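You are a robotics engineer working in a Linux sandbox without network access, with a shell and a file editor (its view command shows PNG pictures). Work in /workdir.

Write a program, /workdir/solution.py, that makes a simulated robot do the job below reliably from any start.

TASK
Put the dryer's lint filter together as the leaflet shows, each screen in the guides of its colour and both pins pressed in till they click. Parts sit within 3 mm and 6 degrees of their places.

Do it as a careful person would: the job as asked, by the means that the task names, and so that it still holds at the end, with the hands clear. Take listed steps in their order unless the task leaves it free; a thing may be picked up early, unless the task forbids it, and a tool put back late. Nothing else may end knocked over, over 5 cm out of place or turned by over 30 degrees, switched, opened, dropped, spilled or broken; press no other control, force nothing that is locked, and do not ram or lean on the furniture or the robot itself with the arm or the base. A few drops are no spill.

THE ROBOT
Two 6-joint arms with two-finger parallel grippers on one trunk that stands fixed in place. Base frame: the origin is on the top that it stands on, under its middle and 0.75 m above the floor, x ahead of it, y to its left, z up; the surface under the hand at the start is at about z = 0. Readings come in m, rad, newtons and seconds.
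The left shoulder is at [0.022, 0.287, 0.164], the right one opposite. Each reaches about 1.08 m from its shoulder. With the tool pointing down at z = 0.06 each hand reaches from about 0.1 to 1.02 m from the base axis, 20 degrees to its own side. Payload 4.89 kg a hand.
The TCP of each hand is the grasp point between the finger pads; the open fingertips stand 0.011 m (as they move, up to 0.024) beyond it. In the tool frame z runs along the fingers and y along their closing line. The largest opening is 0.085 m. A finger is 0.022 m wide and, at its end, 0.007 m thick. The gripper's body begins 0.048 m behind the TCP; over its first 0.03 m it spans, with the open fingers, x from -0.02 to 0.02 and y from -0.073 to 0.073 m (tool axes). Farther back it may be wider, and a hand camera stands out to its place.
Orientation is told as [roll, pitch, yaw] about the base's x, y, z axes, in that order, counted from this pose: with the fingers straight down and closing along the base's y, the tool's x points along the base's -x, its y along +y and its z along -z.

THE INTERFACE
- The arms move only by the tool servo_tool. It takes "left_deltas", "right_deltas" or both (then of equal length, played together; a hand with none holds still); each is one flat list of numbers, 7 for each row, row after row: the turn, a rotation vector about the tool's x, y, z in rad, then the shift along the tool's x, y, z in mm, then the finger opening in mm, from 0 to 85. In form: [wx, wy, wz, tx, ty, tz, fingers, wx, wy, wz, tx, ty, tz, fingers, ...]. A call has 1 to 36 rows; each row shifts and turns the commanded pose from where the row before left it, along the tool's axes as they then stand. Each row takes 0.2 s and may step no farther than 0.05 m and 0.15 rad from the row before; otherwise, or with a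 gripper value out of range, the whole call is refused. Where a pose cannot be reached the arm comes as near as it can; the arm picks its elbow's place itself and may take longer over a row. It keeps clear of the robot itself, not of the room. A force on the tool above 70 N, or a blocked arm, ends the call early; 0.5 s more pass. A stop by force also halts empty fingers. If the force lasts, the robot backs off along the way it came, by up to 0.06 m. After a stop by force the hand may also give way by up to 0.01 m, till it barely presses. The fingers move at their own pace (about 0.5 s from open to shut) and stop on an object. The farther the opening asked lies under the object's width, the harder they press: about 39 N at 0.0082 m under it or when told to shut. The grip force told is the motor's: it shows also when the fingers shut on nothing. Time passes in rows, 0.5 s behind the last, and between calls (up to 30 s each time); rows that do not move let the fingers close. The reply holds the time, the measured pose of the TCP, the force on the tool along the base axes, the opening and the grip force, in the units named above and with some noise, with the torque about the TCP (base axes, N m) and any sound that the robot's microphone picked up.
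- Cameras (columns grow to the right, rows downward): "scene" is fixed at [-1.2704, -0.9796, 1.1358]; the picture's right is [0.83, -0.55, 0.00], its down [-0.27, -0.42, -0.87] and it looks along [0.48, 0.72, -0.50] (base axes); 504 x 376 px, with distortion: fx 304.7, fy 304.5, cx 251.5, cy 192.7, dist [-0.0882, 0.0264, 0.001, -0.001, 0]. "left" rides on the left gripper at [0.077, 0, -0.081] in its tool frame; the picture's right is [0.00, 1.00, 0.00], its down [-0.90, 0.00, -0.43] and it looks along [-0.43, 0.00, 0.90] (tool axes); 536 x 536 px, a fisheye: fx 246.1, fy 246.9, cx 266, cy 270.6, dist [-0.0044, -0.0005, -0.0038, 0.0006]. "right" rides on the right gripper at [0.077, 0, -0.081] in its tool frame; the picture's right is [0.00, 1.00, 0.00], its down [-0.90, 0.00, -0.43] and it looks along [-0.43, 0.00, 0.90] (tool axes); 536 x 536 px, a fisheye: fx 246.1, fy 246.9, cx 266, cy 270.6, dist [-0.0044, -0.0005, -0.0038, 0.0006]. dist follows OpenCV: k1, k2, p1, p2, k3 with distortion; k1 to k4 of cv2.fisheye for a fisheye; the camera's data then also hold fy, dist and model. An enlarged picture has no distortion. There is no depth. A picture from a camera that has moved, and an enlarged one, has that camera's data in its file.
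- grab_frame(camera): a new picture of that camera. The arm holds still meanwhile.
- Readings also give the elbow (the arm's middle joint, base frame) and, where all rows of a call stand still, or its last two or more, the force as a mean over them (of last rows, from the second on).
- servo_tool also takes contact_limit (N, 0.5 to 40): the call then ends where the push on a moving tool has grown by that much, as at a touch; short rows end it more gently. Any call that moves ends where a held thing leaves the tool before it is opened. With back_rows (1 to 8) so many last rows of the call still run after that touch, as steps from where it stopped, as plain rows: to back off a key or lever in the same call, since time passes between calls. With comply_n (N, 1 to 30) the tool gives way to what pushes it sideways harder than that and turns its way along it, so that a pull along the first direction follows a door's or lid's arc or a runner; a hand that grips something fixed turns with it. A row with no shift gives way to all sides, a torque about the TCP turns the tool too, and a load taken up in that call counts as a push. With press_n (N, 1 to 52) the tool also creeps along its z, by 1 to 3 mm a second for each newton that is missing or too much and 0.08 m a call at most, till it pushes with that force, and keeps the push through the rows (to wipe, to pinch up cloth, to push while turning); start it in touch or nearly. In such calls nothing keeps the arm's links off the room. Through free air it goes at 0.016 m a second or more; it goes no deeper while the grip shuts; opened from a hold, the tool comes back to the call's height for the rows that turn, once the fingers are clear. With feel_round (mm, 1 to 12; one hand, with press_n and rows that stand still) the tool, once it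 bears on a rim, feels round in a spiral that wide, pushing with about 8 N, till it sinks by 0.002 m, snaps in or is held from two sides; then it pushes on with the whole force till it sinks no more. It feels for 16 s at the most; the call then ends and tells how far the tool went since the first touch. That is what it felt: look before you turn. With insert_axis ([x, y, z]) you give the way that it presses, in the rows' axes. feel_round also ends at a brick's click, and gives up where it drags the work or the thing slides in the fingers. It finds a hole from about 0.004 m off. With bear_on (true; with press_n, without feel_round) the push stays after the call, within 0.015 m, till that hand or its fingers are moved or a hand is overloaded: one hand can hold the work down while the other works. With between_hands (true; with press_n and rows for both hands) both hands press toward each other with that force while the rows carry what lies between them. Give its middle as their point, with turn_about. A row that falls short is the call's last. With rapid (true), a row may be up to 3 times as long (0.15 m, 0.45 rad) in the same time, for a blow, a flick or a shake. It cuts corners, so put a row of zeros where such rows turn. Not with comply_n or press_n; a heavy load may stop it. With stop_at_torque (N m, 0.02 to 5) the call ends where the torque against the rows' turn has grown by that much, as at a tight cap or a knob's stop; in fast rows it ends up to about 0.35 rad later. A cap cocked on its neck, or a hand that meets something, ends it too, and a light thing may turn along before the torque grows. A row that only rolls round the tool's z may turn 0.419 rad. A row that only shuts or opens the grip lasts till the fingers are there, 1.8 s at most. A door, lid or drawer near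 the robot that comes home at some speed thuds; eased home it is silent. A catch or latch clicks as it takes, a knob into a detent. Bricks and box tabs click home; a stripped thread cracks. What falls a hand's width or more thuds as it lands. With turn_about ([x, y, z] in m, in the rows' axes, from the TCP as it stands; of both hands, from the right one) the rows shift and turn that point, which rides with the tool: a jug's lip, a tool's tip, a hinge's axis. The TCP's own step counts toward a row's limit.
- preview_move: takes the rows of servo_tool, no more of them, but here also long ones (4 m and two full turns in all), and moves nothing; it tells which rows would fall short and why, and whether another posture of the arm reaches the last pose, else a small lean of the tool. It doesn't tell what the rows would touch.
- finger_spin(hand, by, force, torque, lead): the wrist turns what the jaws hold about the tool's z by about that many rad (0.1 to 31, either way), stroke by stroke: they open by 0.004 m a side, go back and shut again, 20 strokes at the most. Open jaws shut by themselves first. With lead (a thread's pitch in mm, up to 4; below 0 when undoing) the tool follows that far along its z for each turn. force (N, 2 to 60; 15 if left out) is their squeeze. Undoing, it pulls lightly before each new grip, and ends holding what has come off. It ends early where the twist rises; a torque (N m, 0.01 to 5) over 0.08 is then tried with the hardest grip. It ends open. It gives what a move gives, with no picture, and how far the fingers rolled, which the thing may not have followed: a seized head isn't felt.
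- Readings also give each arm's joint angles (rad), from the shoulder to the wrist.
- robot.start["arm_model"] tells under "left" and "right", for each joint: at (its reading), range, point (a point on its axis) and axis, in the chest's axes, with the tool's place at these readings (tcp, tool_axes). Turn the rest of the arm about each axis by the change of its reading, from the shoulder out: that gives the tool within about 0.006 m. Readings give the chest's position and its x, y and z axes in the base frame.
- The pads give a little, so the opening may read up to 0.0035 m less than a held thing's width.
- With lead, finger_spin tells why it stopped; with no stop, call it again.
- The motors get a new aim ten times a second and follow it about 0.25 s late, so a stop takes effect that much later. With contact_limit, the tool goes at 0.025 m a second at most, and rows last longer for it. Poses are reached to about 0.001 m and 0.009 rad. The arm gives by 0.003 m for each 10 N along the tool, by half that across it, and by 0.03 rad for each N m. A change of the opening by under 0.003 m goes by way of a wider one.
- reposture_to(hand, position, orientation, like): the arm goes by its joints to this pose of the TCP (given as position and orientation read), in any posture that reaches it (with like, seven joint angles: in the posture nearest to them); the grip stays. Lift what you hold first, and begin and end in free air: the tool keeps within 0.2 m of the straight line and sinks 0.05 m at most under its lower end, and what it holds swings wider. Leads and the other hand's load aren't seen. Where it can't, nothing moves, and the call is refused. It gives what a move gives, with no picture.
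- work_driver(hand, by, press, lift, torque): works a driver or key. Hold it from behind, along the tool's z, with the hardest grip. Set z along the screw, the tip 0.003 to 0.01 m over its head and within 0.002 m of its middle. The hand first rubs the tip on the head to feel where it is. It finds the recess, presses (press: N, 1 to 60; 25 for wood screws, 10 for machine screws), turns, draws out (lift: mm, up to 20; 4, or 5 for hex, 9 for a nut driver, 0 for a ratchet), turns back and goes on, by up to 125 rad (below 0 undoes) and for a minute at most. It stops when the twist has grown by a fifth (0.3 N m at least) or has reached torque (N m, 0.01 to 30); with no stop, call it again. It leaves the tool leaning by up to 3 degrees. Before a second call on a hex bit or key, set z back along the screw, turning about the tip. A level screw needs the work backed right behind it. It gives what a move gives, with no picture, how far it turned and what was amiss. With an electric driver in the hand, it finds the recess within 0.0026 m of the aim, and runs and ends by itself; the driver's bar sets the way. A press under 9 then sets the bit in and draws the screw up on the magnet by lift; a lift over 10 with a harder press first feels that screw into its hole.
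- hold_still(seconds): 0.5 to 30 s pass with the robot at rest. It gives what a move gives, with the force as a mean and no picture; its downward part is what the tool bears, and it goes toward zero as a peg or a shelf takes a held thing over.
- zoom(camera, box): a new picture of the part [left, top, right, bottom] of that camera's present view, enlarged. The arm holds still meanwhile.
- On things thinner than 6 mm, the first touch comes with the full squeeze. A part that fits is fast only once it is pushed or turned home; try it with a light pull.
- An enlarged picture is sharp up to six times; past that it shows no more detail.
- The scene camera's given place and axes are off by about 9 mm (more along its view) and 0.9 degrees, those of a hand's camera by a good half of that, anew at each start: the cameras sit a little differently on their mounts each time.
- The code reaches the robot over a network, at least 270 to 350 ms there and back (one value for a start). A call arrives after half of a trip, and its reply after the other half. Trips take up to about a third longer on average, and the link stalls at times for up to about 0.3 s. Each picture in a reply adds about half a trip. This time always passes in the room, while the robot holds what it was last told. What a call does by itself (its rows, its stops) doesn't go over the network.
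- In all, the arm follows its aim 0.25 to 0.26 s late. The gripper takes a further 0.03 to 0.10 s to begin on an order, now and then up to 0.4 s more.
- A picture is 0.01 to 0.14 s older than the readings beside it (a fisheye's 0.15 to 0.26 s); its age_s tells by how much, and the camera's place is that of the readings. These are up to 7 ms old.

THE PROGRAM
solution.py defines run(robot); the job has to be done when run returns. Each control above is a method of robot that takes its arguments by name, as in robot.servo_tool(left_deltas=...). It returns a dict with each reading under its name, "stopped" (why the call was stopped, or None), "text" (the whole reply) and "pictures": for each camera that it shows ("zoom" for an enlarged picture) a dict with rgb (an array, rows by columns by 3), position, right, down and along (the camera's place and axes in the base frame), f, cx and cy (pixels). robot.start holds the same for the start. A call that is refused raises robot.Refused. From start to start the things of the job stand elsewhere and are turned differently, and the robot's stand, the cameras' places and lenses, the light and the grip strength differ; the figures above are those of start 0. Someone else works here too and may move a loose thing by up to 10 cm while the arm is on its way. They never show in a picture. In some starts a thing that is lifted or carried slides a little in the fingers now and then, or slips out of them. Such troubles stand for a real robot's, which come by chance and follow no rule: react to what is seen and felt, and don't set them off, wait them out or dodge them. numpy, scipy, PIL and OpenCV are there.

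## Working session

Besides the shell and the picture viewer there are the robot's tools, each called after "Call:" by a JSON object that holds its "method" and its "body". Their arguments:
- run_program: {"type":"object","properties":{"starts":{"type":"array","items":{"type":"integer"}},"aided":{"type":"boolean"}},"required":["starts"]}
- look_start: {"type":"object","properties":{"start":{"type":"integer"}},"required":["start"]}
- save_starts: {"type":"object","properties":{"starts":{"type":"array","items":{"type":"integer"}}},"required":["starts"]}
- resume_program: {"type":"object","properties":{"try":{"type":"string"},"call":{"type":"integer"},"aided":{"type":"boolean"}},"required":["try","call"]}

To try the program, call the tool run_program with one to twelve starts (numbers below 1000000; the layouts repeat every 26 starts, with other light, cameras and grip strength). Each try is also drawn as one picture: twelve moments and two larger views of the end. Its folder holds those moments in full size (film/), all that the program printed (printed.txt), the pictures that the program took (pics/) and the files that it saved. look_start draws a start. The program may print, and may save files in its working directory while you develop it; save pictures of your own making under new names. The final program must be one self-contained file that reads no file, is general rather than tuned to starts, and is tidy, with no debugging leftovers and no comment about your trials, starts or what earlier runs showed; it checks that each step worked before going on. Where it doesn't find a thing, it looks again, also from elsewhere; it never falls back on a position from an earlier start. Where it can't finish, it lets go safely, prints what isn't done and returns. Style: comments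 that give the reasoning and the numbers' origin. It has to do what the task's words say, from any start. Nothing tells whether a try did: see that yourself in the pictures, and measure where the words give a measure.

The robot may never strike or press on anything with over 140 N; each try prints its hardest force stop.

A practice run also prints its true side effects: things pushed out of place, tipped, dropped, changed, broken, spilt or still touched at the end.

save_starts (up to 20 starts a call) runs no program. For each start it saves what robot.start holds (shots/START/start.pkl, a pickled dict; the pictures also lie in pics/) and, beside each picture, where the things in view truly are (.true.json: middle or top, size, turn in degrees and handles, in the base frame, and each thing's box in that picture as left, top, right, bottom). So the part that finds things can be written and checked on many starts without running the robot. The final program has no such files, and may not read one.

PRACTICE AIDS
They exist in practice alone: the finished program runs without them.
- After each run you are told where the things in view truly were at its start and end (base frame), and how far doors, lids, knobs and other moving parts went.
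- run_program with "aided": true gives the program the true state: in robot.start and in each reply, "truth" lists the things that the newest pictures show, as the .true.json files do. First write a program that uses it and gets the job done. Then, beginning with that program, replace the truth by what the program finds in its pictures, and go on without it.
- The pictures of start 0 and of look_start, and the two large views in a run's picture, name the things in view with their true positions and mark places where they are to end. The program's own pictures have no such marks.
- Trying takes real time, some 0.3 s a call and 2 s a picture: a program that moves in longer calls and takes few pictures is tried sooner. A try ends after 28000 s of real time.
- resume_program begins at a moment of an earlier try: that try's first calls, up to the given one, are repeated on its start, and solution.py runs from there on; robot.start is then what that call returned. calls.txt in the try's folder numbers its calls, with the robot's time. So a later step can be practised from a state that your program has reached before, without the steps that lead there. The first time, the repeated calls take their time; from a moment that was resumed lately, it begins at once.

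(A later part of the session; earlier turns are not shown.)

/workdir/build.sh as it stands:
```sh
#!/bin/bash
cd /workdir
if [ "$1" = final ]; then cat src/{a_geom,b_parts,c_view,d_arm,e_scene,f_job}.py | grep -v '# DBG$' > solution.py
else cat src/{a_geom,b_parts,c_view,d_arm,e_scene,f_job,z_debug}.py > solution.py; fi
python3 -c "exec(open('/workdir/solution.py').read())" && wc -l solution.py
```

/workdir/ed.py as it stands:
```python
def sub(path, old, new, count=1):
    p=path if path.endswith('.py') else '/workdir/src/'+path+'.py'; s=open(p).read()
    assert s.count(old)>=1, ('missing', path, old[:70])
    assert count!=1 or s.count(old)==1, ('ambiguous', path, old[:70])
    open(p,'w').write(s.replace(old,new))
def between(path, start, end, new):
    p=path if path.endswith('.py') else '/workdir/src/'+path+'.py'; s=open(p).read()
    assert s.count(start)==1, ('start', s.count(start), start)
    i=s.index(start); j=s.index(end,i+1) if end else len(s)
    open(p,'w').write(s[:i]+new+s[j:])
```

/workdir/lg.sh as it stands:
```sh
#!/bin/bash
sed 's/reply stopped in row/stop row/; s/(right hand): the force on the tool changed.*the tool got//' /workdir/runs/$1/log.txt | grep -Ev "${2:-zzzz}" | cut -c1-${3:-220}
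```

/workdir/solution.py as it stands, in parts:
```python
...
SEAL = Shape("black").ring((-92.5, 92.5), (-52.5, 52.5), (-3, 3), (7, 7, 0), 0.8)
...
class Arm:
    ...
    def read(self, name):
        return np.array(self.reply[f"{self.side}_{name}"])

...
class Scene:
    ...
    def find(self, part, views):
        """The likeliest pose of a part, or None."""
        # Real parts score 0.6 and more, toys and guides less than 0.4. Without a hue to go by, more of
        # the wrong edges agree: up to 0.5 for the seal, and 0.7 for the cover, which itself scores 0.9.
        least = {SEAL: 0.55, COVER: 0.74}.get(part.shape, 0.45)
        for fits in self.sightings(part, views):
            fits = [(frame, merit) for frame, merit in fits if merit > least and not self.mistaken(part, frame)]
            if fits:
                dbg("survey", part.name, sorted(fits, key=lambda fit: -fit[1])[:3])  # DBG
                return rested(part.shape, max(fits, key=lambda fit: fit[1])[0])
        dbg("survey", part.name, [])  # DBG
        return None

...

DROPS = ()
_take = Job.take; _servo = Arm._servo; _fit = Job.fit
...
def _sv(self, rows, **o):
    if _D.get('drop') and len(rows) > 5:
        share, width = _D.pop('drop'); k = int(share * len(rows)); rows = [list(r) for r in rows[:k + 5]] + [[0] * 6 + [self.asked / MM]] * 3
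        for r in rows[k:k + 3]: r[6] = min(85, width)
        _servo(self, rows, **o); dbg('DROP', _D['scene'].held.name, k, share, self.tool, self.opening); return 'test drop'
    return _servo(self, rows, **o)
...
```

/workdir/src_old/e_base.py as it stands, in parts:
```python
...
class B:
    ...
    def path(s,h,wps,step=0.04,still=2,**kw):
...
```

Call:
{"method": "run_program", "body": {"starts": [32,33,35,90,65,74,102,51]}}

```text
start 32: the program ran to its end; ended at 657 s after 478 calls; force stops 0; side effects: none; picture: runs/023_start32/film.png
truly, at the start (base frame, m): filter housing middle [0.29, 0.018, 0.026], turned -90.0 degrees; orange mesh screen middle [0.365, 0.198, 0.039], turned -90.0 degrees; green mesh screen middle [0.365, 0.308, 0.039], turned -90.0 degrees; purple mesh screen middle [0.365, 0.253, 0.039], turned -90.0 degrees; filter foam block middle [0.284, 0.335, 0.038], turned -20.0 degrees; filter foam block middle [0.161, 0.175, 0.016], turned 34.0 degrees; seal frame middle [0.261, -0.254, 0.023], turned -90.0 degrees; filter cover middle [0.391, -0.254, 0.032], turned -90.0 degrees; locking pin middle [0.326, 0.17, 0.028], turned -77.0 degrees; locking pin middle [0.205, -0.071, 0.02], turned 72.0 degrees; lint filter leaflet middle [0.56, 0.018, 0.133], turned -90.0 degrees; lint filter parts board middle [0.31, 0.253, 0.017], turned -90.0 degrees; trolley castor middle [0.307, 0.433, 0.028], turned to 0.0 degrees (shut 0.0, open 360.0); trolley wheel middle [0.302, 0.433, 0.015], turned to 0.0 degrees (shut 0.0, open 360.0); cream trolley middle [0.488, 0.525, 0.382], turned -90.0 degrees; lint filter fittings board middle [0.325, -0.254, 0.01], turned -90.0 degrees
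truly, at the end (base frame, m): filter housing middle [0.292, 0.018, 0.026], turned -90.0 degrees; orange mesh screen middle [0.293, 0.078, 0.038], turned 90.0 degrees; green mesh screen middle [0.293, 0.019, 0.038], turned -90.0 degrees; purple mesh screen middle [0.292, -0.041, 0.038], turned 90.0 degrees; filter foam block middle [0.292, -0.013, 0.037], turned 90.0 degrees; filter foam block middle [0.293, 0.047, 0.037], turned 90.0 degrees; seal frame middle [0.293, 0.017, 0.043], turned 90.0 degrees; filter cover middle [0.293, 0.019, 0.07], turned -90.0 degrees; locking pin middle [0.292, -0.088, 0.048], turned -13.0 degrees; locking pin middle [0.293, 0.124, 0.048], turned -6.0 degrees; lint filter fittings board middle [0.325, -0.254, 0.01], turned -90.0 degrees; lint filter leaflet middle [0.56, 0.018, 0.133], turned -90.0 degrees; top white drawer unit drawer middle [0.169, -0.17, -0.111], slid to 0.0 (shut 0.0, open 0.475); lint filter parts board middle [0.31, 0.253, 0.017], turned -90.0 degrees
truly, parts that move: trolley castor turns from 0 (shut) to 360 (open) degrees: 0 at the start, 0 to 0 on the way, 0 at the end; trolley wheel turns from 0 (shut) to 360 (open) degrees: 0 at the start, 0 to 0 on the way, 0 at the end; top white drawer unit drawer slides from 0 (shut) to 475 (open) mm: 0 at the start, 0 to 0 on the way, 0 at the end; trolley wheel turns from 0 (shut) to 360 (open) degrees: 0 at the start, 0 to 0 on the way, 0 at the end; trolley wheel turns from 0 (shut) to 360 (open) degrees: 0 at the start, 0 to 0 on the way, 0 at the end; right white cupboard door turns from 0 (shut) to 108 (open) degrees: 0 at the start, 0 to 0 on the way, 0 at the end; trolley castor turns from 0 (shut) to 360 (open) degrees: 0 at the start, 0 to 0 on the way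, 0 at the end; trolley castor turns from 0 (shut) to 360 (open) degrees: 0 at the start, 0 to 0 on the way, 0 at the end
the filter is together

start 33: the program ran to its end; ended at 686 s after 501 calls; force stops 0; side effects: none; picture: runs/023_start33/film.png
truly, at the start (base frame, m): filter housing middle [0.22, -0.055, 0.026], turned 161.0 degrees; orange mesh screen middle [0.365, 0.148, 0.039], turned -90.0 degrees; green mesh screen middle [0.365, 0.258, 0.039], turned -90.0 degrees; purple mesh screen middle [0.365, 0.203, 0.039], turned -90.0 degrees; filter foam block middle [0.169, 0.292, 0.034], turned 57.0 degrees; filter foam block middle [0.202, 0.194, 0.038], turned 38.0 degrees; seal frame middle [0.261, -0.304, 0.023], turned -90.0 degrees; filter cover middle [0.391, -0.304, 0.032], turned -90.0 degrees; locking pin middle [0.446, 0.239, 0.02], turned -82.0 degrees; locking pin middle [0.185, 0.105, 0.02], turned 154.0 degrees; small spray bottle trigger middle [0.57, 0.769, 0.18], turned to -0.0 degrees (shut 0.0, open 20.0); small spray bottle middle [0.58, 0.74, 0.112], turned -70.0 degrees; cream trolley middle [0.488, 0.475, 0.382], turned -90.0 degrees; lint roller middle [0.34, 0.67, 0.026], turned -6.0 degrees; lint filter leaflet middle [0.56, -0.032, 0.133], turned -90.0 degrees; iron plug middle [0.738, 0.84, 0.18], turned -90.0 degrees
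truly, at the end (base frame, m): filter housing middle [0.219, -0.055, 0.026], turned 162.0 degrees; orange mesh screen middle [0.276, -0.073, 0.038], turned -18.0 degrees; purple mesh screen middle [0.162, -0.035, 0.038], turned -18.0 degrees; filter foam block middle [0.189, -0.045, 0.037], turned 162.0 degrees; seal frame middle [0.218, -0.054, 0.043], turned -18.0 degrees; filter cover middle [0.218, -0.054, 0.07], turned -18.0 degrees; locking pin middle [0.118, -0.021, 0.048], turned 6.0 degrees; locking pin middle [0.319, -0.088, 0.048], turned -148.0 degrees; lint filter parts board middle [0.31, 0.202, 0.017], turned -90.0 degrees; top white drawer unit drawer middle [0.169, -0.22, -0.111], slid to 0.0 (shut 0.0, open 0.475); lint filter fittings board middle [0.325, -0.304, 0.01], turned -90.0 degrees; lint filter leaflet middle [0.56, -0.032, 0.133], turned -90.0 degrees
truly, parts that move: small spray bottle trigger turns from 0 (shut) to 20 (open) degrees: -0 at the start, -0 to -0 on the way, -0 at the end; top white drawer unit drawer slides from 0 (shut) to 475 (open) mm: 0 at the start, 0 to 0 on the way, 0 at the end; second white drawer unit drawer slides from 0 (shut) to 475 (open) mm: 0 at the start, 0 to 0 on the way, 0 at the end; trolley castor turns from 0 (shut) to 360 (open) degrees: 0 at the start, 0 to 0 on the way, 0 at the end; trolley wheel turns from 0 (shut) to 360 (open) degrees: 0 at the start, 0 to 0 on the way, 0 at the end; trolley castor turns from 0 (shut) to 360 (open) degrees: 0 at the start, 0 to 0 on the way, 0 at the end; trolley wheel turns from 0 (shut) to 360 (open) degrees: 0 at the start, 0 to 0 on the way, 0 at the end; trolley castor turns from 0 (shut) to 360 (open) degrees: 0 at the start, 0 to 0 on the way, 0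 at the end
the filter is together

start 35: the program ran to its end; ended at 642 s after 459 calls; force stops 0; side effects: none; picture: runs/023_start35/film.png
truly, at the start (base frame, m): filter housing middle [0.226, -0.045, 0.026], turned -50.0 degrees; orange mesh screen middle [0.365, 0.148, 0.039], turned -90.0 degrees; green mesh screen middle [0.365, 0.258, 0.039], turned -90.0 degrees; purple mesh screen middle [0.365, 0.203, 0.039], turned -90.0 degrees; filter foam block middle [0.271, 0.245, 0.038], turned -119.0 degrees; filter foam block middle [0.05, 0.183, 0.03], turned -43.0 degrees; seal frame middle [0.248, -0.315, 0.023], turned -94.0 degrees; filter cover middle [0.378, -0.324, 0.032], turned -94.0 degrees; locking pin middle [0.444, 0.208, 0.02], turned -27.0 degrees; locking pin middle [0.167, 0.289, 0.02], turned -30.0 degrees; small spray bottle trigger middle [0.57, 0.769, 0.18], turned to -0.0 degrees (shut 0.0, open 20.0); small spray bottle middle [0.58, 0.74, 0.112], turned -70.0 degrees; cream trolley middle [0.488, 0.475, 0.382], turned -90.0 degrees; lint roller middle [0.34, 0.67, 0.026], turned -6.0 degrees; lint filter leaflet middle [0.56, -0.032, 0.133], turned -90.0 degrees; iron plug middle [0.738, 0.84, 0.18], turned -90.0 degrees
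truly, at the end (base frame, m): filter housing middle [0.226, -0.043, 0.026], turned -51.0 degrees; orange mesh screen middle [0.188, 0.004, 0.038], turned -50.0 degrees; purple mesh screen middle [0.264, -0.089, 0.038], turned -51.0 degrees; filter foam block middle [0.246, -0.066, 0.037], turned -51.0 degrees; seal frame middle [0.226, -0.042, 0.043], turned -51.0 degrees; filter cover middle [0.225, -0.042, 0.07], turned -51.0 degrees; locking pin middle [0.159, 0.039, 0.048], turned 99.0 degrees; locking pin middle [0.293, -0.125, 0.048], turned -16.0 degrees; lint filter fittings board middle [0.312, -0.319, 0.01], turned -94.0 degrees; lint filter leaflet middle [0.56, -0.032, 0.133], turned -90.0 degrees; lint filter parts board middle [0.31, 0.204, 0.017], turned -90.0 degrees
truly, parts that move: small spray bottle trigger turns from 0 (shut) to 20 (open) degrees: -0 at the start, -0 to -0 on the way, -0 at the end; top white drawer unit drawer slides from 0 (shut) to 475 (open) mm: 0 at the start, 0 to 0 on the way, 0 at the end; second white drawer unit drawer slides from 0 (shut) to 475 (open) mm: 0 at the start, 0 to 0 on the way, 0 at the end; trolley castor turns from 0 (shut) to 360 (open) degrees: 0 at the start, 0 to 0 on the way, 0 at the end; trolley wheel turns from 0 (shut) to 360 (open) degrees: 0 at the start, 0 to 0 on the way, 0 at the end; right white cupboard door turns from 0 (shut) to 108 (open) degrees: 0 at the start, 0 to 0 on the way, 0 at the end; trolley castor turns from 0 (shut) to 360 (open) degrees: 0 at the start, 0 to 0 on the way, 0 at the end; trolley wheel turns from 0 (shut) to 360 (open) degrees: 0 at the start, 0 to 0 on the way, 0 at the end
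the filter is together

start 90: the program ran to its end; ended at 784 s after 517 calls; force stops 0; side effects: none; picture: runs/023_start90/film.png
truly, at the start (base frame, m): filter housing middle [0.31, -0.029, 0.026], turned -172.0 degrees; orange mesh screen middle [0.368, 0.155, 0.039], turned -87.0 degrees; green mesh screen middle [0.362, 0.265, 0.039], turned -87.0 degrees; purple mesh screen middle [0.365, 0.21, 0.039], turned -87.0 degrees; filter foam block middle [0.264, 0.298, 0.037], turned 42.0 degrees; filter foam block middle [0.088, 0.158, 0.03], turned -49.0 degrees; seal frame middle [0.252, -0.326, 0.023], turned -87.0 degrees; filter cover middle [0.382, -0.32, 0.032], turned -87.0 degrees; locking pin middle [0.14, -0.097, 0.02], turned 175.0 degrees; locking pin middle [0.143, -0.017, 0.02], turned 155.0 degrees; lint filter leaflet middle [0.56, -0.032, 0.133], turned -90.0 degrees; cream trolley middle [0.488, 0.475, 0.382], turned -90.0 degrees; lint filter parts board middle [0.31, 0.207, 0.017], turned -87.0 degrees; trolley wheel middle [0.302, 0.383, 0.015], turned to 0.0 degrees (shut 0.0, open 360.0); lint filter fittings board middle [0.316, -0.323, 0.01], turned -87.0 degrees
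truly, at the end (base frame, m): filter housing middle [0.31, -0.028, 0.026], turned -172.0 degrees; filter foam block middle [0.281, -0.031, 0.037], turned 8.0 degrees; filter foam block middle [0.339, -0.024, 0.037], turned -172.0 degrees; seal frame middle [0.31, -0.028, 0.043], turned -172.0 degrees; filter cover middle [0.311, -0.027, 0.07], turned 8.0 degrees; locking pin middle [0.206, -0.042, 0.048], turned -105.0 degrees; locking pin middle [0.415, -0.013, 0.048], turned 53.0 degrees; lint filter parts board middle [0.31, 0.207, 0.017], turned -87.0 degrees; lint filter leaflet middle [0.56, -0.032, 0.133], turned -90.0 degrees; lint filter fittings board middle [0.316, -0.323, 0.01], turned -87.0 degrees; top white drawer unit drawer middle [0.169, -0.22, -0.111], slid to 0.0 (shut 0.0, open 0.475)
truly, parts that move: trolley wheel turns from 0 (shut) to 360 (open) degrees: 0 at the start, 0 to 0 on the way, 0 at the end; top white drawer unit drawer slides from 0 (shut) to 475 (open) mm: 0 at the start, 0 to 0 on the way, 0 at the end; trolley castor turns from 0 (shut) to 360 (open) degrees: 0 at the start, 0 to 0 on the way, 0 at the end; right white cupboard door turns from 0 (shut) to 108 (open) degrees: 0 at the start, 0 to 0 on the way, 0 at the end; second white drawer unit drawer slides from 0 (shut) to 475 (open) mm: 0 at the start, 0 to 0 on the way, 0 at the end; trolley castor turns from 0 (shut) to 360 (open) degrees: 0 at the start, 0 to 0 on the way, 0 at the end; trolley wheel turns from 0 (shut) to 360 (open) degrees: 0 at the start, 0 to 0 on the way, 0 at the end; trolley castor turns from 0 (shut) to 360 (open) degrees: 0 at the start, 0 to 0 on the way, 0 at the end
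the hand didn't arrive (stopped in row 11 (right hand): the held thing left the tool; the commanded pose is now the measured one); looking again
the filter is together

start 65: the program ran to its end; ended at 619 s after 439 calls; force stops 0; side effects: none; picture: runs/023_start65/film.png
truly, at the start (base frame, m): filter housing middle [0.289, 0.008, 0.026], turned -95.0 degrees; orange mesh screen middle [0.383, 0.194, 0.039], turned -87.0 degrees; green mesh screen middle [0.378, 0.304, 0.039], turned -87.0 degrees; purple mesh screen middle [0.381, 0.249, 0.039], turned -87.0 degrees; filter foam block middle [0.452, 0.347, 0.03], turned -7.0 degrees; filter foam block middle [0.145, 0.212, 0.03], turned -162.0 degrees; seal frame middle [0.261, -0.254, 0.023], turned -90.0 degrees; filter cover middle [0.391, -0.254, 0.032], turned -90.0 degrees; locking pin middle [0.27, 0.291, 0.028], turned -29.0 degrees; locking pin middle [0.169, -0.035, 0.02], turned 5.0 degrees; lint filter leaflet middle [0.56, 0.018, 0.133], turned -90.0 degrees; cream trolley middle [0.488, 0.525, 0.382], turned -90.0 degrees; lint filter parts board middle [0.326, 0.247, 0.017], turned -87.0 degrees; trolley castor middle [0.307, 0.433, 0.028], turned to 0.0 degrees (shut 0.0, open 360.0); trolley wheel middle [0.302, 0.433, 0.015], turned to 0.0 degrees (shut 0.0, open 360.0); lint filter fittings board middle [0.325, -0.254, 0.01], turned -90.0 degrees
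truly, at the end (base frame, m): filter housing middle [0.289, 0.009, 0.026], turned -94.0 degrees; orange mesh screen middle [0.293, 0.069, 0.038], turned -94.0 degrees; green mesh screen middle [0.289, 0.009, 0.038], turned -94.0 degrees; purple mesh screen middle [0.285, -0.05, 0.038], turned 86.0 degrees; filter foam block middle [0.288, -0.022, 0.037], turned 86.0 degrees; filter foam block middle [0.292, 0.038, 0.037], turned -94.0 degrees; seal frame middle [0.289, 0.008, 0.043], turned 86.0 degrees; filter cover middle [0.289, 0.01, 0.07], turned -94.0 degrees; locking pin middle [0.281, -0.097, 0.048], turned 60.0 degrees; locking pin middle [0.297, 0.115, 0.048], turned 141.0 degrees; lint filter fittings board middle [0.325, -0.254, 0.01], turned -90.0 degrees; lint filter leaflet middle [0.56, 0.018, 0.133], turned -90.0 degrees; top white drawer unit drawer middle [0.169, -0.17, -0.111], slid to 0.0 (shut 0.0, open 0.475); lint filter parts board middle [0.326, 0.247, 0.017], turned -87.0 degrees
truly, parts that move: trolley castor turns from 0 (shut) to 360 (open) degrees: 0 at the start, 0 to 0 on the way, 0 at the end; trolley wheel turns from 0 (shut) to 360 (open) degrees: 0 at the start, 0 to 0 on the way, 0 at the end; top white drawer unit drawer slides from 0 (shut) to 475 (open) mm: 0 at the start, 0 to 0 on the way, 0 at the end; trolley castor turns from 0 (shut) to 360 (open) degrees: 0 at the start, 0 to 0 on the way, 0 at the end; trolley wheel turns from 0 (shut) to 360 (open) degrees: 0 at the start, 0 to 0 on the way, 0 at the end; trolley castor turns from 0 (shut) to 360 (open) degrees: 0 at the start, 0 to 0 on the way, 0 at the end; trolley wheel turns from 0 (shut) to 360 (open) degrees: 0 at the start, 0 to 0 on the way, 0 at the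 end; second white drawer unit drawer slides from 0 (shut) to 475 (open) mm: 0 at the start, 0 to 0 on the way, 0 at the end
the filter is together

start 74: the program ran to its end; ended at 781 s after 620 calls; force stops 0; side effects: none; picture: runs/023_start74/film.png
truly, at the start (base frame, m): filter housing middle [0.281, -0.065, 0.026], turned -10.0 degrees; orange mesh screen middle [0.369, 0.142, 0.039], turned -92.0 degrees; green mesh screen middle [0.372, 0.252, 0.039], turned -92.0 degrees; purple mesh screen middle [0.371, 0.197, 0.039], turned -92.0 degrees; filter foam block middle [0.158, 0.289, 0.012], turned 157.0 degrees; filter foam block middle [0.259, 0.102, 0.036], turned 139.0 degrees; seal frame middle [0.255, -0.314, 0.023], turned -88.0 degrees; filter cover middle [0.385, -0.31, 0.032], turned -88.0 degrees; locking pin middle [0.326, 0.284, 0.014], turned -38.0 degrees; locking pin middle [0.138, 0.098, 0.02], turned 99.0 degrees; small spray bottle trigger middle [0.57, 0.769, 0.18], turned to -0.0 degrees (shut 0.0, open 20.0); lint filter leaflet middle [0.56, -0.032, 0.133], turned -90.0 degrees; cream trolley middle [0.488, 0.475, 0.382], turned -90.0 degrees; small spray bottle middle [0.58, 0.74, 0.112], turned -70.0 degrees; lint roller middle [0.34, 0.67, 0.026], turned -6.0 degrees; iron plug middle [0.738, 0.84, 0.18], turned -90.0 degrees
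truly, at the end (base frame, m): filter housing middle [0.283, -0.065, 0.026], turned -10.0 degrees; orange mesh screen middle [0.224, -0.055, 0.038], turned 169.0 degrees; green mesh screen middle [0.283, -0.065, 0.038], turned 169.0 degrees; purple mesh screen middle [0.342, -0.077, 0.038], turned -10.0 degrees; filter foam block middle [0.311, -0.07, 0.037], turned -10.0 degrees; filter foam block middle [0.254, -0.06, 0.037], turned 170.0 degrees; seal frame middle [0.282, -0.065, 0.043], turned -10.0 degrees; filter cover middle [0.282, -0.065, 0.07], turned -11.0 degrees; locking pin middle [0.387, -0.085, 0.049], turned -161.0 degrees; locking pin middle [0.178, -0.046, 0.048], turned -30.0 degrees; lint filter leaflet middle [0.56, -0.032, 0.133], turned -90.0 degrees; lint filter fittings board middle [0.319, -0.312, 0.01], turned -88.0 degrees; lint filter parts board middle [0.316, 0.199, 0.017], turned -91.0 degrees; top white drawer unit drawer middle [0.169, -0.22, -0.111], slid to 0.0 (shut 0.0, open 0.475)
truly, parts that move: small spray bottle trigger turns from 0 (shut) to 20 (open) degrees: -0 at the start, -0 to -0 on the way, -0 at the end; top white drawer unit drawer slides from 0 (shut) to 475 (open) mm: 0 at the start, 0 to 0 on the way, 0 at the end; second white drawer unit drawer slides from 0 (shut) to 475 (open) mm: 0 at the start, 0 to 0 on the way, 0 at the end; trolley castor turns from 0 (shut) to 360 (open) degrees: 0.4 at the start, 0.4 to 0.4 on the way, 0.4 at the end; trolley wheel turns from 0 (shut) to 360 (open) degrees: -9.2 at the start, -9.2 to -9.2 on the way, -9.2 at the end; trolley castor turns from 0 (shut) to 360 (open) degrees: 0.4 at the start, 0.4 to 0.4 on the way, 0.4 at the end; trolley wheel turns from 0 (shut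) to 360 (open) degrees: -9.2 at the start, -9.2 to -9.2 on the way, -9.2 at the end; trolley castor turns from 0 (shut) to 360 (open) degrees: 0.6 at the start, 0.6 to 0.6 on the way, 0.6 at the end
the filter is together

start 102: the program ran to its end; ended at 892 s after 653 calls; force stops 0; side effects: none; picture: runs/023_start102/film.png
truly, at the start (base frame, m): filter housing middle [0.278, -0.376, 0.026], turned -49.0 degrees; orange mesh screen middle [0.365, -0.202, 0.039], turned -90.0 degrees; green mesh screen middle [0.365, -0.092, 0.039], turned -90.0 degrees; purple mesh screen middle [0.365, -0.147, 0.039], turned -90.0 degrees; filter foam block middle [0.09, -0.077, 0.03], turned -49.0 degrees; filter foam block middle [0.026, -0.256, 0.03], turned -166.0 degrees; seal frame middle [0.261, -0.654, 0.023], turned -90.0 degrees; filter cover middle [0.391, -0.654, 0.032], turned -90.0 degrees; locking pin middle [0.449, -0.061, 0.02], turned 67.0 degrees; small spray bottle trigger middle [0.57, 0.419, 0.18], turned to -0.0 degrees (shut 0.0, open 20.0); iron plug middle [0.738, 0.49, 0.18], turned -90.0 degrees; small spray bottle middle [0.58, 0.39, 0.112], turned -70.0 degrees; lint filter leaflet middle [0.56, -0.382, 0.133], turned -90.0 degrees; iron cord middle [0.696, 0.539, 0.036]; pen pot middle [0.67, 0.31, 0.049], turned -90.0 degrees; iron heat dial middle [0.625, 0.735, 0.084], turned to 0.0 degrees (shut 0.0, open 270.0)
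truly, at the end (base frame, m): filter housing middle [0.278, -0.376, 0.026], turned -49.0 degrees; seal frame middle [0.278, -0.377, 0.043], turned 131.0 degrees; filter cover middle [0.278, -0.376, 0.07], turned 131.0 degrees; locking pin middle [0.209, -0.296, 0.048], turned 160.0 degrees; locking pin middle [0.347, -0.457, 0.048], turned -64.0 degrees; lint filter leaflet middle [0.56, -0.382, 0.133], turned -90.0 degrees; lint filter fittings board middle [0.325, -0.654, 0.01], turned -90.0 degrees; lint filter parts board middle [0.31, -0.147, 0.017], turned -90.0 degrees; top white drawer unit drawer middle [0.169, -0.57, -0.111], slid to 0.0 (shut 0.0, open 0.475)
truly, parts that move: small spray bottle trigger turns from 0 (shut) to 20 (open) degrees: -0 at the start, -0 to -0 on the way, -0 at the end; iron heat dial turns from 0 (shut) to 270 (open) degrees: 0 at the start, 0 to 0 on the way, 0 at the end; trolley wheel turns from 0 (shut) to 360 (open) degrees: 37.1 at the start, 31.9 to 37.1 on the way, 31.9 at the end; trolley castor turns from 0 (shut) to 360 (open) degrees: -10.2 at the start, -20.9 to 10.9 on the way, -10.2 at the end; top white drawer unit drawer slides from 0 (shut) to 475 (open) mm: 0 at the start, 0 to 0 on the way, 0 at the end; right white cupboard door turns from 0 (shut) to 108 (open) degrees: 0 at the start, 0 to 0 on the way, 0 at the end; second white drawer unit drawer slides from 0 (shut) to 475 (open) mm: 0 at the start, 0 to 0 on the way, 0 at the end; trolley wheel turns from 0 (shut) to 360 (open) degrees: 31.9 at the start, 31.9 to 31.9 on the way, 31.9 at the end
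the hand didn't arrive (stopped in row 7 (right hand): the held thing left the tool; the commanded pose is now the measured one); looking again
the purple screen was laid down for a better grasp; looking again
the filter is together

start 51: the program ran to its end; ended at 695 s after 473 calls; force stops 0; side effects: none; picture: runs/023_start51/film.png
truly, at the start (base frame, m): filter housing middle [0.274, 0.016, 0.026], turned -98.0 degrees; orange mesh screen middle [0.371, 0.205, 0.039], turned -98.0 degrees; green mesh screen middle [0.387, 0.313, 0.039], turned -98.0 degrees; purple mesh screen middle [0.379, 0.259, 0.039], turned -98.0 degrees; filter foam block middle [0.04, 0.247, 0.03], turned 97.0 degrees; filter foam block middle [0.257, 0.22, 0.038], turned -98.0 degrees; seal frame middle [0.256, -0.255, 0.023], turned -89.0 degrees; filter cover middle [0.386, -0.253, 0.032], turned -89.0 degrees; locking pin middle [0.147, 0.06, 0.02], turned -99.0 degrees; locking pin middle [0.134, 0.156, 0.02], turned -45.0 degrees; cream trolley middle [0.488, 0.525, 0.382], turned -90.0 degrees; trolley castor middle [0.307, 0.433, 0.028], turned to 0.0 degrees (shut 0.0, open 360.0); lint filter parts board middle [0.325, 0.267, 0.017], turned -98.0 degrees; trolley wheel middle [0.302, 0.433, 0.015], turned to 0.0 degrees (shut 0.0, open 360.0); lint filter leaflet middle [0.56, 0.018, 0.133], turned -90.0 degrees; trolley castor middle [0.307, 0.617, 0.028], turned to 0.0 degrees (shut 0.0, open 360.0)
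truly, at the end (base frame, m): filter housing middle [0.275, 0.017, 0.026], turned -97.0 degrees; orange mesh screen middle [0.283, 0.077, 0.038], turned -97.0 degrees; green mesh screen middle [0.276, 0.017, 0.038], turned -97.0 degrees; purple mesh screen middle [0.268, -0.042, 0.038], turned 83.0 degrees; filter foam block middle [0.271, -0.013, 0.037], turned 83.0 degrees; filter foam block middle [0.28, 0.046, 0.037], turned -97.0 degrees; seal frame middle [0.275, 0.017, 0.043], turned 83.0 degrees; filter cover middle [0.275, 0.018, 0.07], turned 83.0 degrees; locking pin middle [0.289, 0.122, 0.048], turned -138.0 degrees; locking pin middle [0.262, -0.088, 0.048], turned 73.0 degrees; lint filter fittings board middle [0.32, -0.254, 0.01], turned -89.0 degrees; lint filter leaflet middle [0.56, 0.018, 0.133], turned -90.0 degrees; top white drawer unit drawer middle [0.169, -0.17, -0.111], slid to 0.0 (shut 0.0, open 0.475); lint filter parts board middle [0.325, 0.269, 0.017], turned -98.0 degrees
truly, parts that move: trolley castor turns from 0 (shut) to 360 (open) degrees: 0 at the start, 0 to 0 on the way, 0 at the end; trolley wheel turns from 0 (shut) to 360 (open) degrees: 0 at the start, 0 to 0 on the way, 0 at the end; trolley castor turns from 0 (shut) to 360 (open) degrees: 0 at the start, 0 to 0 on the way, 0 at the end; top white drawer unit drawer slides from 0 (shut) to 475 (open) mm: 0 at the start, 0 to 0 on the way, 0 at the end; trolley castor turns from 0 (shut) to 360 (open) degrees: 0 at the start, 0 to 0 on the way, 0 at the end; trolley wheel turns from 0 (shut) to 360 (open) degrees: 0 at the start, 0 to 0 on the way, 0 at the end; trolley wheel turns from 0 (shut) to 360 (open) degrees: 0 at the start, 0 to 0 on the way, 0 at the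 end; right white cupboard door turns from 0 (shut) to 108 (open) degrees: 0 at the start, 0 to 0 on the way, 0 at the end
the hand didn't arrive (stopped in row 7 (right hand): the held thing left the tool; the commanded pose is now the measured one); looking again
the filter is together
```

```bash
cd /workdir && cp -r src src_023 && cp solution.py sol_023.py && for s in 90 102 51; do echo == $s; ./lg.sh 023_start$s 'follow|hold |board|survey' 200 | grep -A14 -B3 'left the tool' | head -24; done; for s in 32 33 35 90 65 74 102 51; do echo $s $(grep -h 'seated' runs/023_start$s/log.txt | sed 's/.*seated \([a-z]*\)[a-z ]*\[\([^ ]*\) \([^ ]*\) \([^ ]*\) .*/\1(\2,\3,\4)/' | tr '\n' ' '); grep -h real runs/023_start$s/log.txt; done; cat audit.py | head -40
```

```text
== 90
463.7 v59 c313 inspect seal frame <251.5 -326.5 23.1|0.4 0.1 92.3> 0.755 0.906
463.7 v59 c317 plan 2.57 (0.007 <248.0 -237.5 43.8|-180.0 -0.0 -177.7> None)
484.0 v59 c323 gripped 0.0074 [-0.45 1.04 0.51 0.15 -4.00 -5.38]
489.7 v59 c327   stop row 11 (right hand): the held thing left the tool; the commanded pose is now the measured one <208.3 -87.0 112.0|179.5 -0.8 -151.6> [0.10 0.60 -0.40] [0.00 0.04 -0.05]
489.7 v59 c327 PRINT the hand didn't arrive (stopped in row 11 (right hand): the held thing left the tool; the commanded pose is now the measured one); looking again
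505.4 v62 c341 plan 2.72 (0.007 <250.7 -307.4 47.9|-172.1 -1.6 -178.1> None)
530.6 v64 c347 inspect seal frame <249.2 -221.8 17.0|0.6 8.9 92.1> 0.947 0.984
530.6 v64 c350 plan 2.65 (0.007 <252.5 -306.5 51.1|-171.1 -0.6 -178.0> None)
550.0 v64 c356 gripped 0.0075 [-0.84 -0.64 -1.63 -1.07 1.31 -3.64]
572.4 v68 c370 lowered 16.2 0.016 [0.00 0.00] [-0.77 1.04 -0.23 3.25 -3.22 -4.86]
580.9 v70 c378 seated seal frame [0.07 0.16 0.16 -13 -6.11 -7.40] 0.875 (0.875 0.742 0.305 0.358 0.338 0.585 0.627 0.397 0.64)
580.9 v70 c381 plan 0.0139 (0.014 <379.3 -321.4 62.3|180.0 -0.0 92.3> None)
590.6 v72 c387 inspect cover <381.5 -320.2 7.6|0.0 -0.3 92.3> 0.948 0.975
590.6 v72 c390 plan 0.00049 (0.014 <381.5 -320.2 63.2|-180.0 -0.0 92.3> None)
604.3 v72 c396 gripped 0.0142 [0.05 1.17 0.57 -0.20 5.00 -2.07]
627.8 v75 c411 lowered -0.204 0 [0.00 0.00] [-0.33 -0.06 0.20 2.50 -0.11 4.78]
639.5 v76 c418 seated cover [-0.72 -0.37 -0.11 18 9.57 -0.44] 0.922 (0.901 0.61 0.693 0.915 0.84 0.922)
639.5 v76 c425 plan 0.841 (0.021 <142.1 -17.3 50.9|-180.0 -0.0 -80.9> None)
650.5 v78 c431 inspect pin <143.2 -16.4 19.2|0.1 0.5 -152.5> 0.856 0.867
== 102
389.6 v46 c312 inspect purple screen <365.4 -146.7 39.7|-0.0 -0.1 90.2> 0.695 0.762
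389.6 v46 c319 plan 0.813 (0.004 <365.4 -146.7 78.3|180.0 0.0 -179.8> None)
404.4 v46 c325 gripped 0.0039 [0.34 0.25 -0.42 -0.01 2.00 0.78]
409.1 v46 c329   stop row 7 (right hand): the held thing left the tool; the commanded pose is now the measured one <262.7 -196.1 156.9|179.8 0.3 -179.9> [0.00 0.30 -0.20] [0.01 0.01 0.05]
409.1 v46 c329 PRINT the hand didn't arrive (stopped in row 7 (right hand): the held thing left the tool; the commanded pose is now the measured one); looking again
426.0 v49 c347 plan 13.6 (0.062 <318.4 -178.0 37.9|177.9 14.6 -179.9> <90.4 -77.5 2.0|180.0 -90.0 0.0>)
450.6 v51 c353 inspect purple screen <323.7 -176.8 21.5|92.0 -74.6 177.9> 0.648 0.685
450.6 v51 c360 plan 13.6 (0.062 <319.1 -176.6 38.0|-179.4 15.4 -180.0> <90.4 -77.5 2.0|180.0 -90.0 0.0>)
468.5 v51 c366 gripped 0.0618 [0.96 0.11 -4.97 -1.23 -0.94 -0.91]
483.9 v51 c370   stop row 34  <89.6 -78.8 18.7|-179.9 0.2 -90.0> [0.60 0.20 1.40] [-0.03 0.03 0.02]
490.9 v51 c374 PRINT the purple screen was laid down for a better grasp; looking again
491.9 v51 c378 plan 8.15 (0.078 <109.5 -78.4 22.2|-179.9 25.0 0.1> None)
502.0 v53 c384 inspect purple screen <89.5 -79.2 2.0|-94.7 -89.5 -85.6> 0.748 0.746
502.0 v53 c385   preview right hand would fall short: row 11, 12, 13, 14, 15, 16, 17, 18, 19, 20 (row 11: the arm would meet the robot's body; short by 0.009 m and 0.14 rad; another posture of the arm
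502.0 v53 c388   preview right hand would fall short: row 10, 11, 12, 13, 14, 15, 16, 17, 18, 19, 20, 21, 22 (row 10: the arm would meet the robot's body; short by 0.004 m and 0.07 rad; another postur
502.0 v53 c389 plan 8 (0.078 <109.2 -79.3 17.5|-180.0 25.0 -0.3> None)
516.7 v53 c394   stop row 11  <109.3 -78.9 14.6|-179.8 24.9 -0.5> [-0.40 0.40 1.30] [-0.02 0.02 0.01]
520.3 v53 c396 gripped 0.0783 [-0.01 0.19 -0.20 3.61 -2.36 -4.62]
549.3 v57 c411 lowered 10.1 0.01 [0.00 0.00] [0.01 -0.00 -0.08 4.05 -0.86 6.64]
== 51
443.4 v59 c307 inspect cover <386.3 -252.9 8.5|0.0 -0.3 91.0> 0.944 0.978
443.4 v59 c310 plan 0.000615 (0.014 <386.3 -252.9 64.1|-180.0 -0.0 91.0> None)
456.8 v59 c316 gripped 0.0142 [0.39 -0.31 0.08 2.00 0.03 -3.99]
461.5 v59 c320   stop row 7 (right hand): the held thing left the tool; the commanded pose is now the measured one <296.3 -193.9 142.5|180.0 0.3 90.8> [0.60 0.20 -1.00] [0.01 -0.02 0.00]
461.5 v59 c320 PRINT the hand didn't arrive (stopped in row 7 (right hand): the held thing left the tool; the commanded pose is now the measured one); looking again
479.2 v62 c334 plan 0.143 (0.014 <387.1 -253.0 63.4|180.0 0.0 91.0> None)
499.3 v64 c340 inspect cover <387.2 -253.2 8.1|-0.1 -0.1 90.9> 0.929 0.942
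499.3 v64 c343 plan 0.000477 (0.014 <387.2 -253.2 63.8|180.0 -0.0 90.9> None)
513.0 v64 c349 gripped 0.014 [0.69 0.22 -1.29 -0.00 0.00 -4.43]
540.7 v67 c365 lowered 0.0756 0 [0.00 0.00] [0.20 -0.11 -0.08 1.65 2.31 2.98]
552.1 v68 c372 seated cover [-0.07 -0.22 -0.08 4.66 15 -5.47] 0.933 (0.908 0.553 0.84 0.838 0.818 0.933)
552.1 v68 c381 plan 0.963 (0.021 <147.2 59.7 47.5|-180.0 -0.0 -55.6> None)
564.5 v70 c387 inspect pin <146.9 60.4 19.8|-0.2 -0.3 -132.3> 0.903 0.812
564.5 v70 c394 plan 0.843 (0.021 <146.9 60.4 49.2|180.0 0.0 -57.3> None)
584.4 v70 c400 gripped 0.0207 [-0.23 -0.38 0.38 5.83 0.17 -1.10]
606.5 v74 c414   stop row 8  <288.7 121.8 83.3|-179.5 0.1 -97.3> [-0.90 -0.30 -2.90] [0.03 0.02 -0.03]
606.5 v74 c414 lowered 5.23 0 [0.00 0.00] [-0.41 0.55 -5.23 1.77 3.19 -0.00]
609.1 v74 c415   reply heard: snap <289.0 122.4 76.2|-179.6 0.3 -97.3> [-0.40 -5.40 21] [-0.14 0.06 0.00]
609.1 v74 c415 pushed <289.1 122.4 46.1|0.1 0.1 -97.3> [-0.40 -5.40 21]
32 foam(-0.94,0.35,-0.26) foam(0.21,0.72,0.39) orange(-0.84,-0.10,-0.84) green(-0.50,-0.42,-29) purple(-0.14,-0.06,0.34) seal(-0.91,0.57,0.05) cover(-0.35,-0.06,0.13) pin(0.88,0.02,0.46) pin(0.54,0.61,0.21)
656.5 v82 c478 real 946 cpu 74.7
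33 foam(0.57,-0.16,0.72) foam(0.72,-0.33,0.56) orange(-0.94,-1.05,-0.24) green(0.26,0.45,-23) purple(0.36,0.55,-29) seal(0.35,-0.94,0.46) cover(0.63,-1.06,-0.19) pin(-0.67,-0.02,0.73) pin(0.11,0.32,1.07)
686.0 v83 c501 real 959 cpu 72.5
35 foam(0.95,-0.45,0.75) foam(-1.56,-0.24,0.44) orange(-0.55,-0.67,-0.24) green(-0.63,-0.05,-0.16) purple(-0.52,-0.04,-0.06) seal(-0.27,-0.99,0.32) cover(0.56,-0.44,0.15) pin(0.36,0.54,1.33) pin(-0.64,0.15,0.54)
642.3 v83 c459 real 942 cpu 71.7
90 foam(-0.11,0.22,1.00) foam(-0.45,-1.17,0.31) orange(-0.27,-1.22,-0.23) green(0.39,0.61,-23) purple(0.38,0.70,-0.13) seal(0.07,0.16,0.16) cover(-0.72,-0.37,-0.11) pin(0.05,0.56,1.29) pin(0.84,-0.58,0.70)
783.9 v92 c517 real 1.05e+03 cpu 93.2
65 foam(-0.48,-0.50,-0.10) foam(-0.48,0.05,0.49) orange(0.12,-0.92,-0.28) green(0.04,0.19,-0.53) purple(-0.51,-0.31,-0.83) seal(0.21,0.49,0.24) cover(0.84,-0.07,-0.09) pin(-1.10,-0.12,0.33) pin(-1.10,0.43,0.41)
619.1 v79 c439 real 867 cpu 75.5
74 foam(-0.65,-0.90,0.64) foam(-1.36,0.13,0.86) orange(0.26,-0.14,0.50) green(-1.12,0.04,0.21) purple(-1.05,0.74,-1.04) seal(0.36,-0.83,0.15) cover(1.03,-0.28,0.00) pin(0.13,-0.27,1.10) pin(-0.55,1.11,-0.16)
781.0 v87 c620 real 1.05e+03 cpu 96.4
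102 foam(-0.22,0.42,0.88) foam(-0.40,0.74,-0.13) orange(0.36,-1.06,0.10) green(1.17,-0.05,-35) purple(-0.47,-0.61,-23) seal(0.03,-0.35,-4.06) seal(-0.72,0.59,0.42) cover(0.36,0.09,-0.28) pin(0.31,0.19,-7.94) pin(0.36,0.51,0.60)
891.5 v95 c653 real 1.17e+03 cpu 94.4
51 foam(-1.42,-1.35,0.58) foam(-0.04,-0.95,0.55) orange(-0.55,-0.43,-0.70) green(-0.76,0.10,-0.32) purple(-0.28,-0.02,0.60) seal(-0.23,0.05,0.29) cover(-0.07,-0.22,-0.08) pin(-1.17,0.03,0.75) pin(0.21,0.77,0.94)
694.5 v84 c473 real 943 cpu 84.3
import sys,pickle,re,ast
for f in ('a_geom','b_parts','d_arm'): exec(open(f'/workdir/src/{f}.py').read())
lay={};k=None
for l in open('/workdir/lay.txt'):
    if l.startswith('=='): k=int(l.split()[1]); lay[k]={}
    else:
        m=re.match(r'\s+(.*?) (\[.*?\]) (\[.*?\]) (\S+)',l)
        if m: lay[k][m[1]]=(ast.literal_eval(m[2]),ast.literal_eval(m[3]),float(m[4]))
def obstacles(k):
    L=lay[k]; out={}
    c,s,y=L['lint filter leaflet']; F=pose([c[0],c[1],0],turn(EZ*np.radians(y+90)))
    out['leaflet']=(Shape().box((0,6),(-210,210),(0,305),edges=None),F@pose([-.0965,0,0],turn(EY*np.radians(30))))
    c,s,y=L.get('cream trolley',([0.488,0.125,0.382],0,-90))
    out['trolley']=(Shape().box((-188,188),(-118,118),(0,724),edges=None),pose([c[0],c[1],0],turn(EZ*np.radians(y+90))))
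    out['trunk']=(Shape().post(0,(0,500),50),np.eye(4))
    return out
class R: pass
for run in sys.argv[1:]:
    path,start=pickle.load(open(f'/workdir/{run}/path.pkl','rb')); r=R(); r.start=start; arm=Arm(r,'right')
    obs=obstacles(int(run.strip('/').split('start')[1])%26); worst={}
    for t,side,poses,op,held in path:
        if side!='right' or t<12: continue
        for a,b in zip(poses,poses[1:]):
            g=gap(a,b); n=int(max(np.linalg.norm(g[:3])/.02,np.linalg.norm(g[3:])/.15))+1
            for s in np.arange(1,n+1)/n:
                T=nudged(a,g*s); P={'hand':np.vstack([carry(T,BULK),carry(T,gripper(round(op,2)).corners)])}
                so=arm.solve(T)
                if so: P['wrist']=(so[1][:,None]+JOINT).reshape(-1,3)
                if held: P['load']=carry(T@held[1],{'cover':COVER,'blue':FOAM,'black':SEAL,'red':PIN}.get(held[0],FOAM).edges[:,:3])
                for on,(sh,F) in obs.items():
                    for pn,p in P.items():
                        d=sh.distance(carry(inv(F),p)).min()
                        if d<worst.get(on,(9,))[0]: worst[on]=(d,pn,t,np.round(T[:3,3],2))
    print(run[5:],' | '.join(f'{k} {v[0]*1e3:.0f} {v[1]} t{v[2]:.0f} {v[3]}' for k,v in worst.items()))
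```

View /workdir/runs/023_start102/film.png

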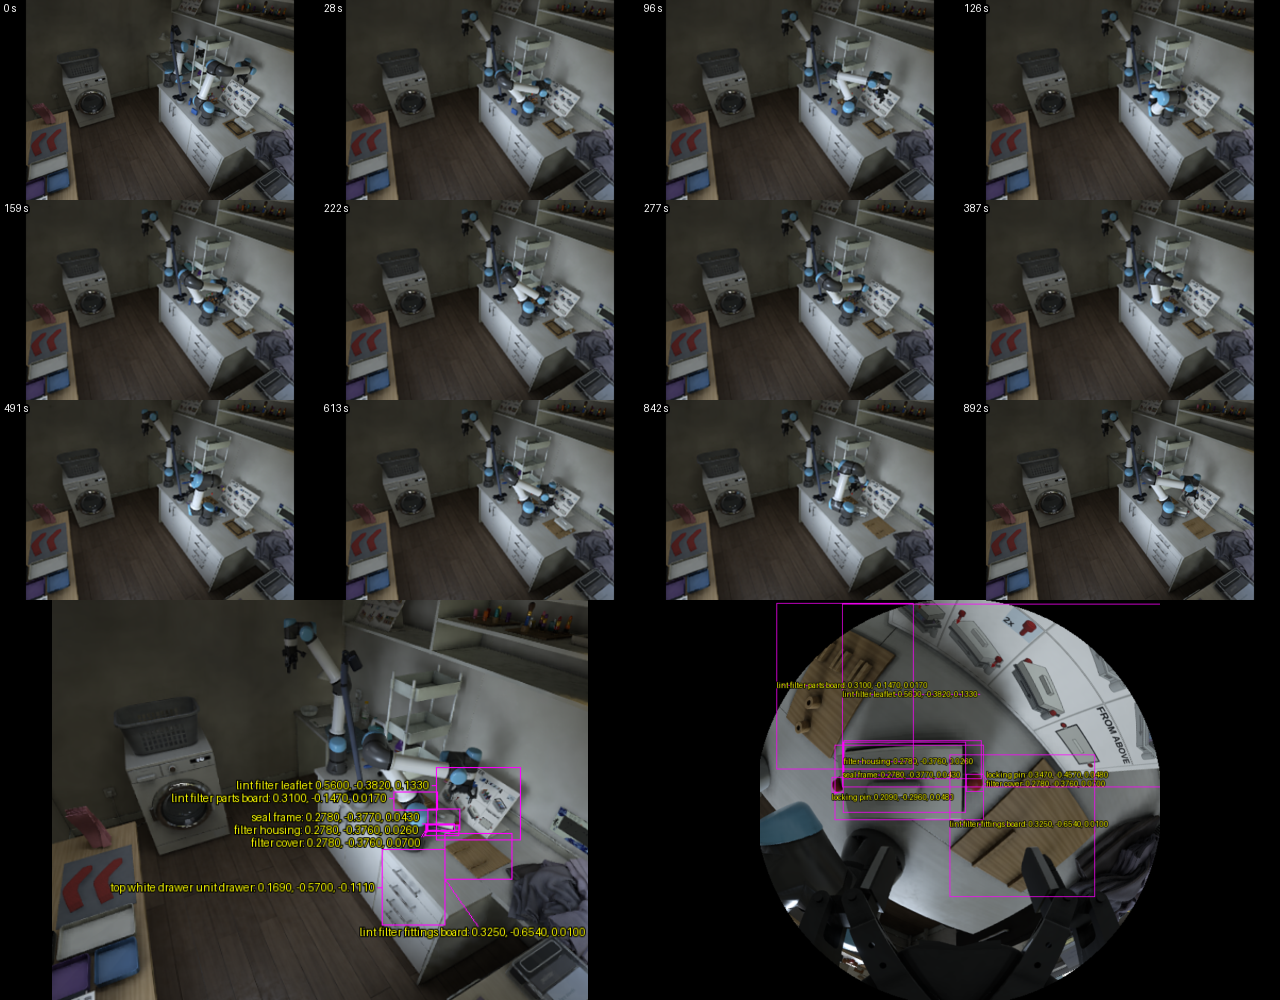

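```bash
cd /workdir && python3 audit.py runs/023_start{32,33,35,90,65,74,102,51} | cut -c1-200; grep -h -A3 'seated \(green\|purple\).* -[23][0-9] ' runs/023_start{33,102}/log.txt | cut -c1-170 | grep -v reply; cat dr.py
cat > /tmp/e.py <<'EOF'
from ed import *
sub('z_debug', "k = int(share * len(rows));", "k = min(int(2 + share * 18), len(rows) - 4);")
sub('e_scene', "least = {SEAL: 0.55,", "least = {SEAL: 0.58,")
EOF
python3 -c "import sys; sys.path.insert(0,'.'); exec(open('/tmp/e.py').read())"; ./build.sh; sed -i 's/^DROPS = ()/DROPS = (1, 3, 4, 5, 6, 7)/' solution.py
```

```text
023_start32 leaflet 32 load t460 [ 0.39 -0.26  0.08] | trolley 26 hand t284 [0.37 0.31 0.13] | trunk 70 wrist t547 [0.23 0.04 0.16]
023_start33 leaflet 21 hand t632 [0.45 0.24 0.07] | trolley 25 hand t304 [0.37 0.26 0.09] | trunk 10 wrist t670 [ 0.12 -0.02  0.12]
023_start35 leaflet 13 hand t509 [0.44 0.21 0.05] | trolley 23 hand t279 [0.36 0.26 0.13] | trunk -34 wrist t84 [0.08 0.14 0.12]
023_start90 leaflet 41 load t606 [ 0.38 -0.32  0.08] | trolley -9 hand t178 [0.27 0.3  0.12] | trunk -23 wrist t96 [0.09 0.16 0.1 ]
023_start65 leaflet 32 load t442 [ 0.39 -0.25  0.08] | trolley 18 load t158 [0.45 0.34 0.07] | trunk 51 hand t395 [ 0.16 -0.07  0.12]
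023_start74 leaflet 38 load t534 [ 0.38 -0.31  0.08] | trolley -6 hand t672 [0.32 0.26 0.14] | trunk -11 wrist t593 [0.14 0.1  0.12]
023_start102 leaflet 21 wrist t549 [ 0.33 -0.43  0.07] | trolley 10 wrist t849 [ 0.45 -0.06  0.07] | trunk -5 wrist t732 [ 0.18 -0.12  0.12]
023_start51 leaflet 36 load t515 [ 0.39 -0.25  0.08] | trolley 18 hand t285 [0.39 0.31 0.13] | trunk 2 wrist t143 [0.1  0.18 0.13]
334.3 v45 c252 seated green screen [0.26 0.45 -23 -25 -65 -14] 0.753 (0.647 0.72 0.481 0.446 0.753 0.7 0.633 0.593)
346.4 v45 c257 pressed -1.08 [-0.50 -0.70 5.80]
349.7 v45 c269 plan 1 (0.004 <363.3 202.0 77.4|-180.0 0.0 179.2> None)
--
408.0 v53 c311 seated purple screen [0.36 0.55 -29 -30 -77 -10] 0.767 (0.724 0.69 0.542 0.475 0.415 0.767 0.733 0.622)
420.1 v53 c316 pressed -0.981 [0.10 -1.00 5.10]
423.4 v53 c322 plan 2.78 (0.007 <259.3 -216.0 44.2|180.0 -0.0 179.7> None)
--
362.9 v44 c288 seated green screen [1.17 -0.05 -35 72 70 9.25] 0.674 (0.577 0.535 0.38 0.364 0.264 0.64 0.674 0.43)
375.5 v44 c293 pressed -0.881 [-0.80 -0.90 5.60]
378.9 v44 c306 plan 0.919 (0.004 <364.4 -146.4 78.8|180.0 0.0 179.9> None)
--
561.3 v59 c421 seated purple screen [-0.47 -0.61 -23 84 67 -6.17] 0.744 (0.569 0.486 0.451 0.421 0.744 0.73 0.393 0.355)
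573.8 v59 c426 pressed -1.28 [-0.50 -1.40 4.90]
577.2 v59 c433 plan 2.78 (0.007 <262.3 -565.6 42.7|-180.0 0.0 0.1> None)
import sys,re,glob
for f in sorted(glob.glob(f'runs/{sys.argv[1]}*/log.txt')):
    print(f.split('/')[1]); cur=None; out=[]; ok=[]
    for l in open(f):
        t=l.split()
        if len(t)<4: continue
        if t[3]=='DROP': cur=[t[1],t[4]]; out.append(cur); first=True
        elif cur and t[3]=='survey' and first: m=re.search(r'<(.*?)> ([\d.]+)',l); cur.append(re.sub(r'\.\d','',m[1])+' '+m[2][:3] if m else 'none'); first=False
        elif cur and t[3]=='PRINT' and 'test drop' not in l and 'together' not in l: cur.append(t[1]+':'+''.join(w[:4] for w in t[4:-2] if w not in ('the','is','in','at','for','a'))[:22] if t[4]!='SKIPPED' else 'SKIP')
    for c in out:
        if len(c)>3: print('  ',' '.join(c))
        else: ok.append(c[1][:2]+('^' if len(c)>2 and c[2]!='none' and max(abs((float(x)+90)%180-90) for x in c[2].split('|')[1].split()[:2])>20 else ''))
    print('   ok:',' '.join(ok))
1856 solution.py
```

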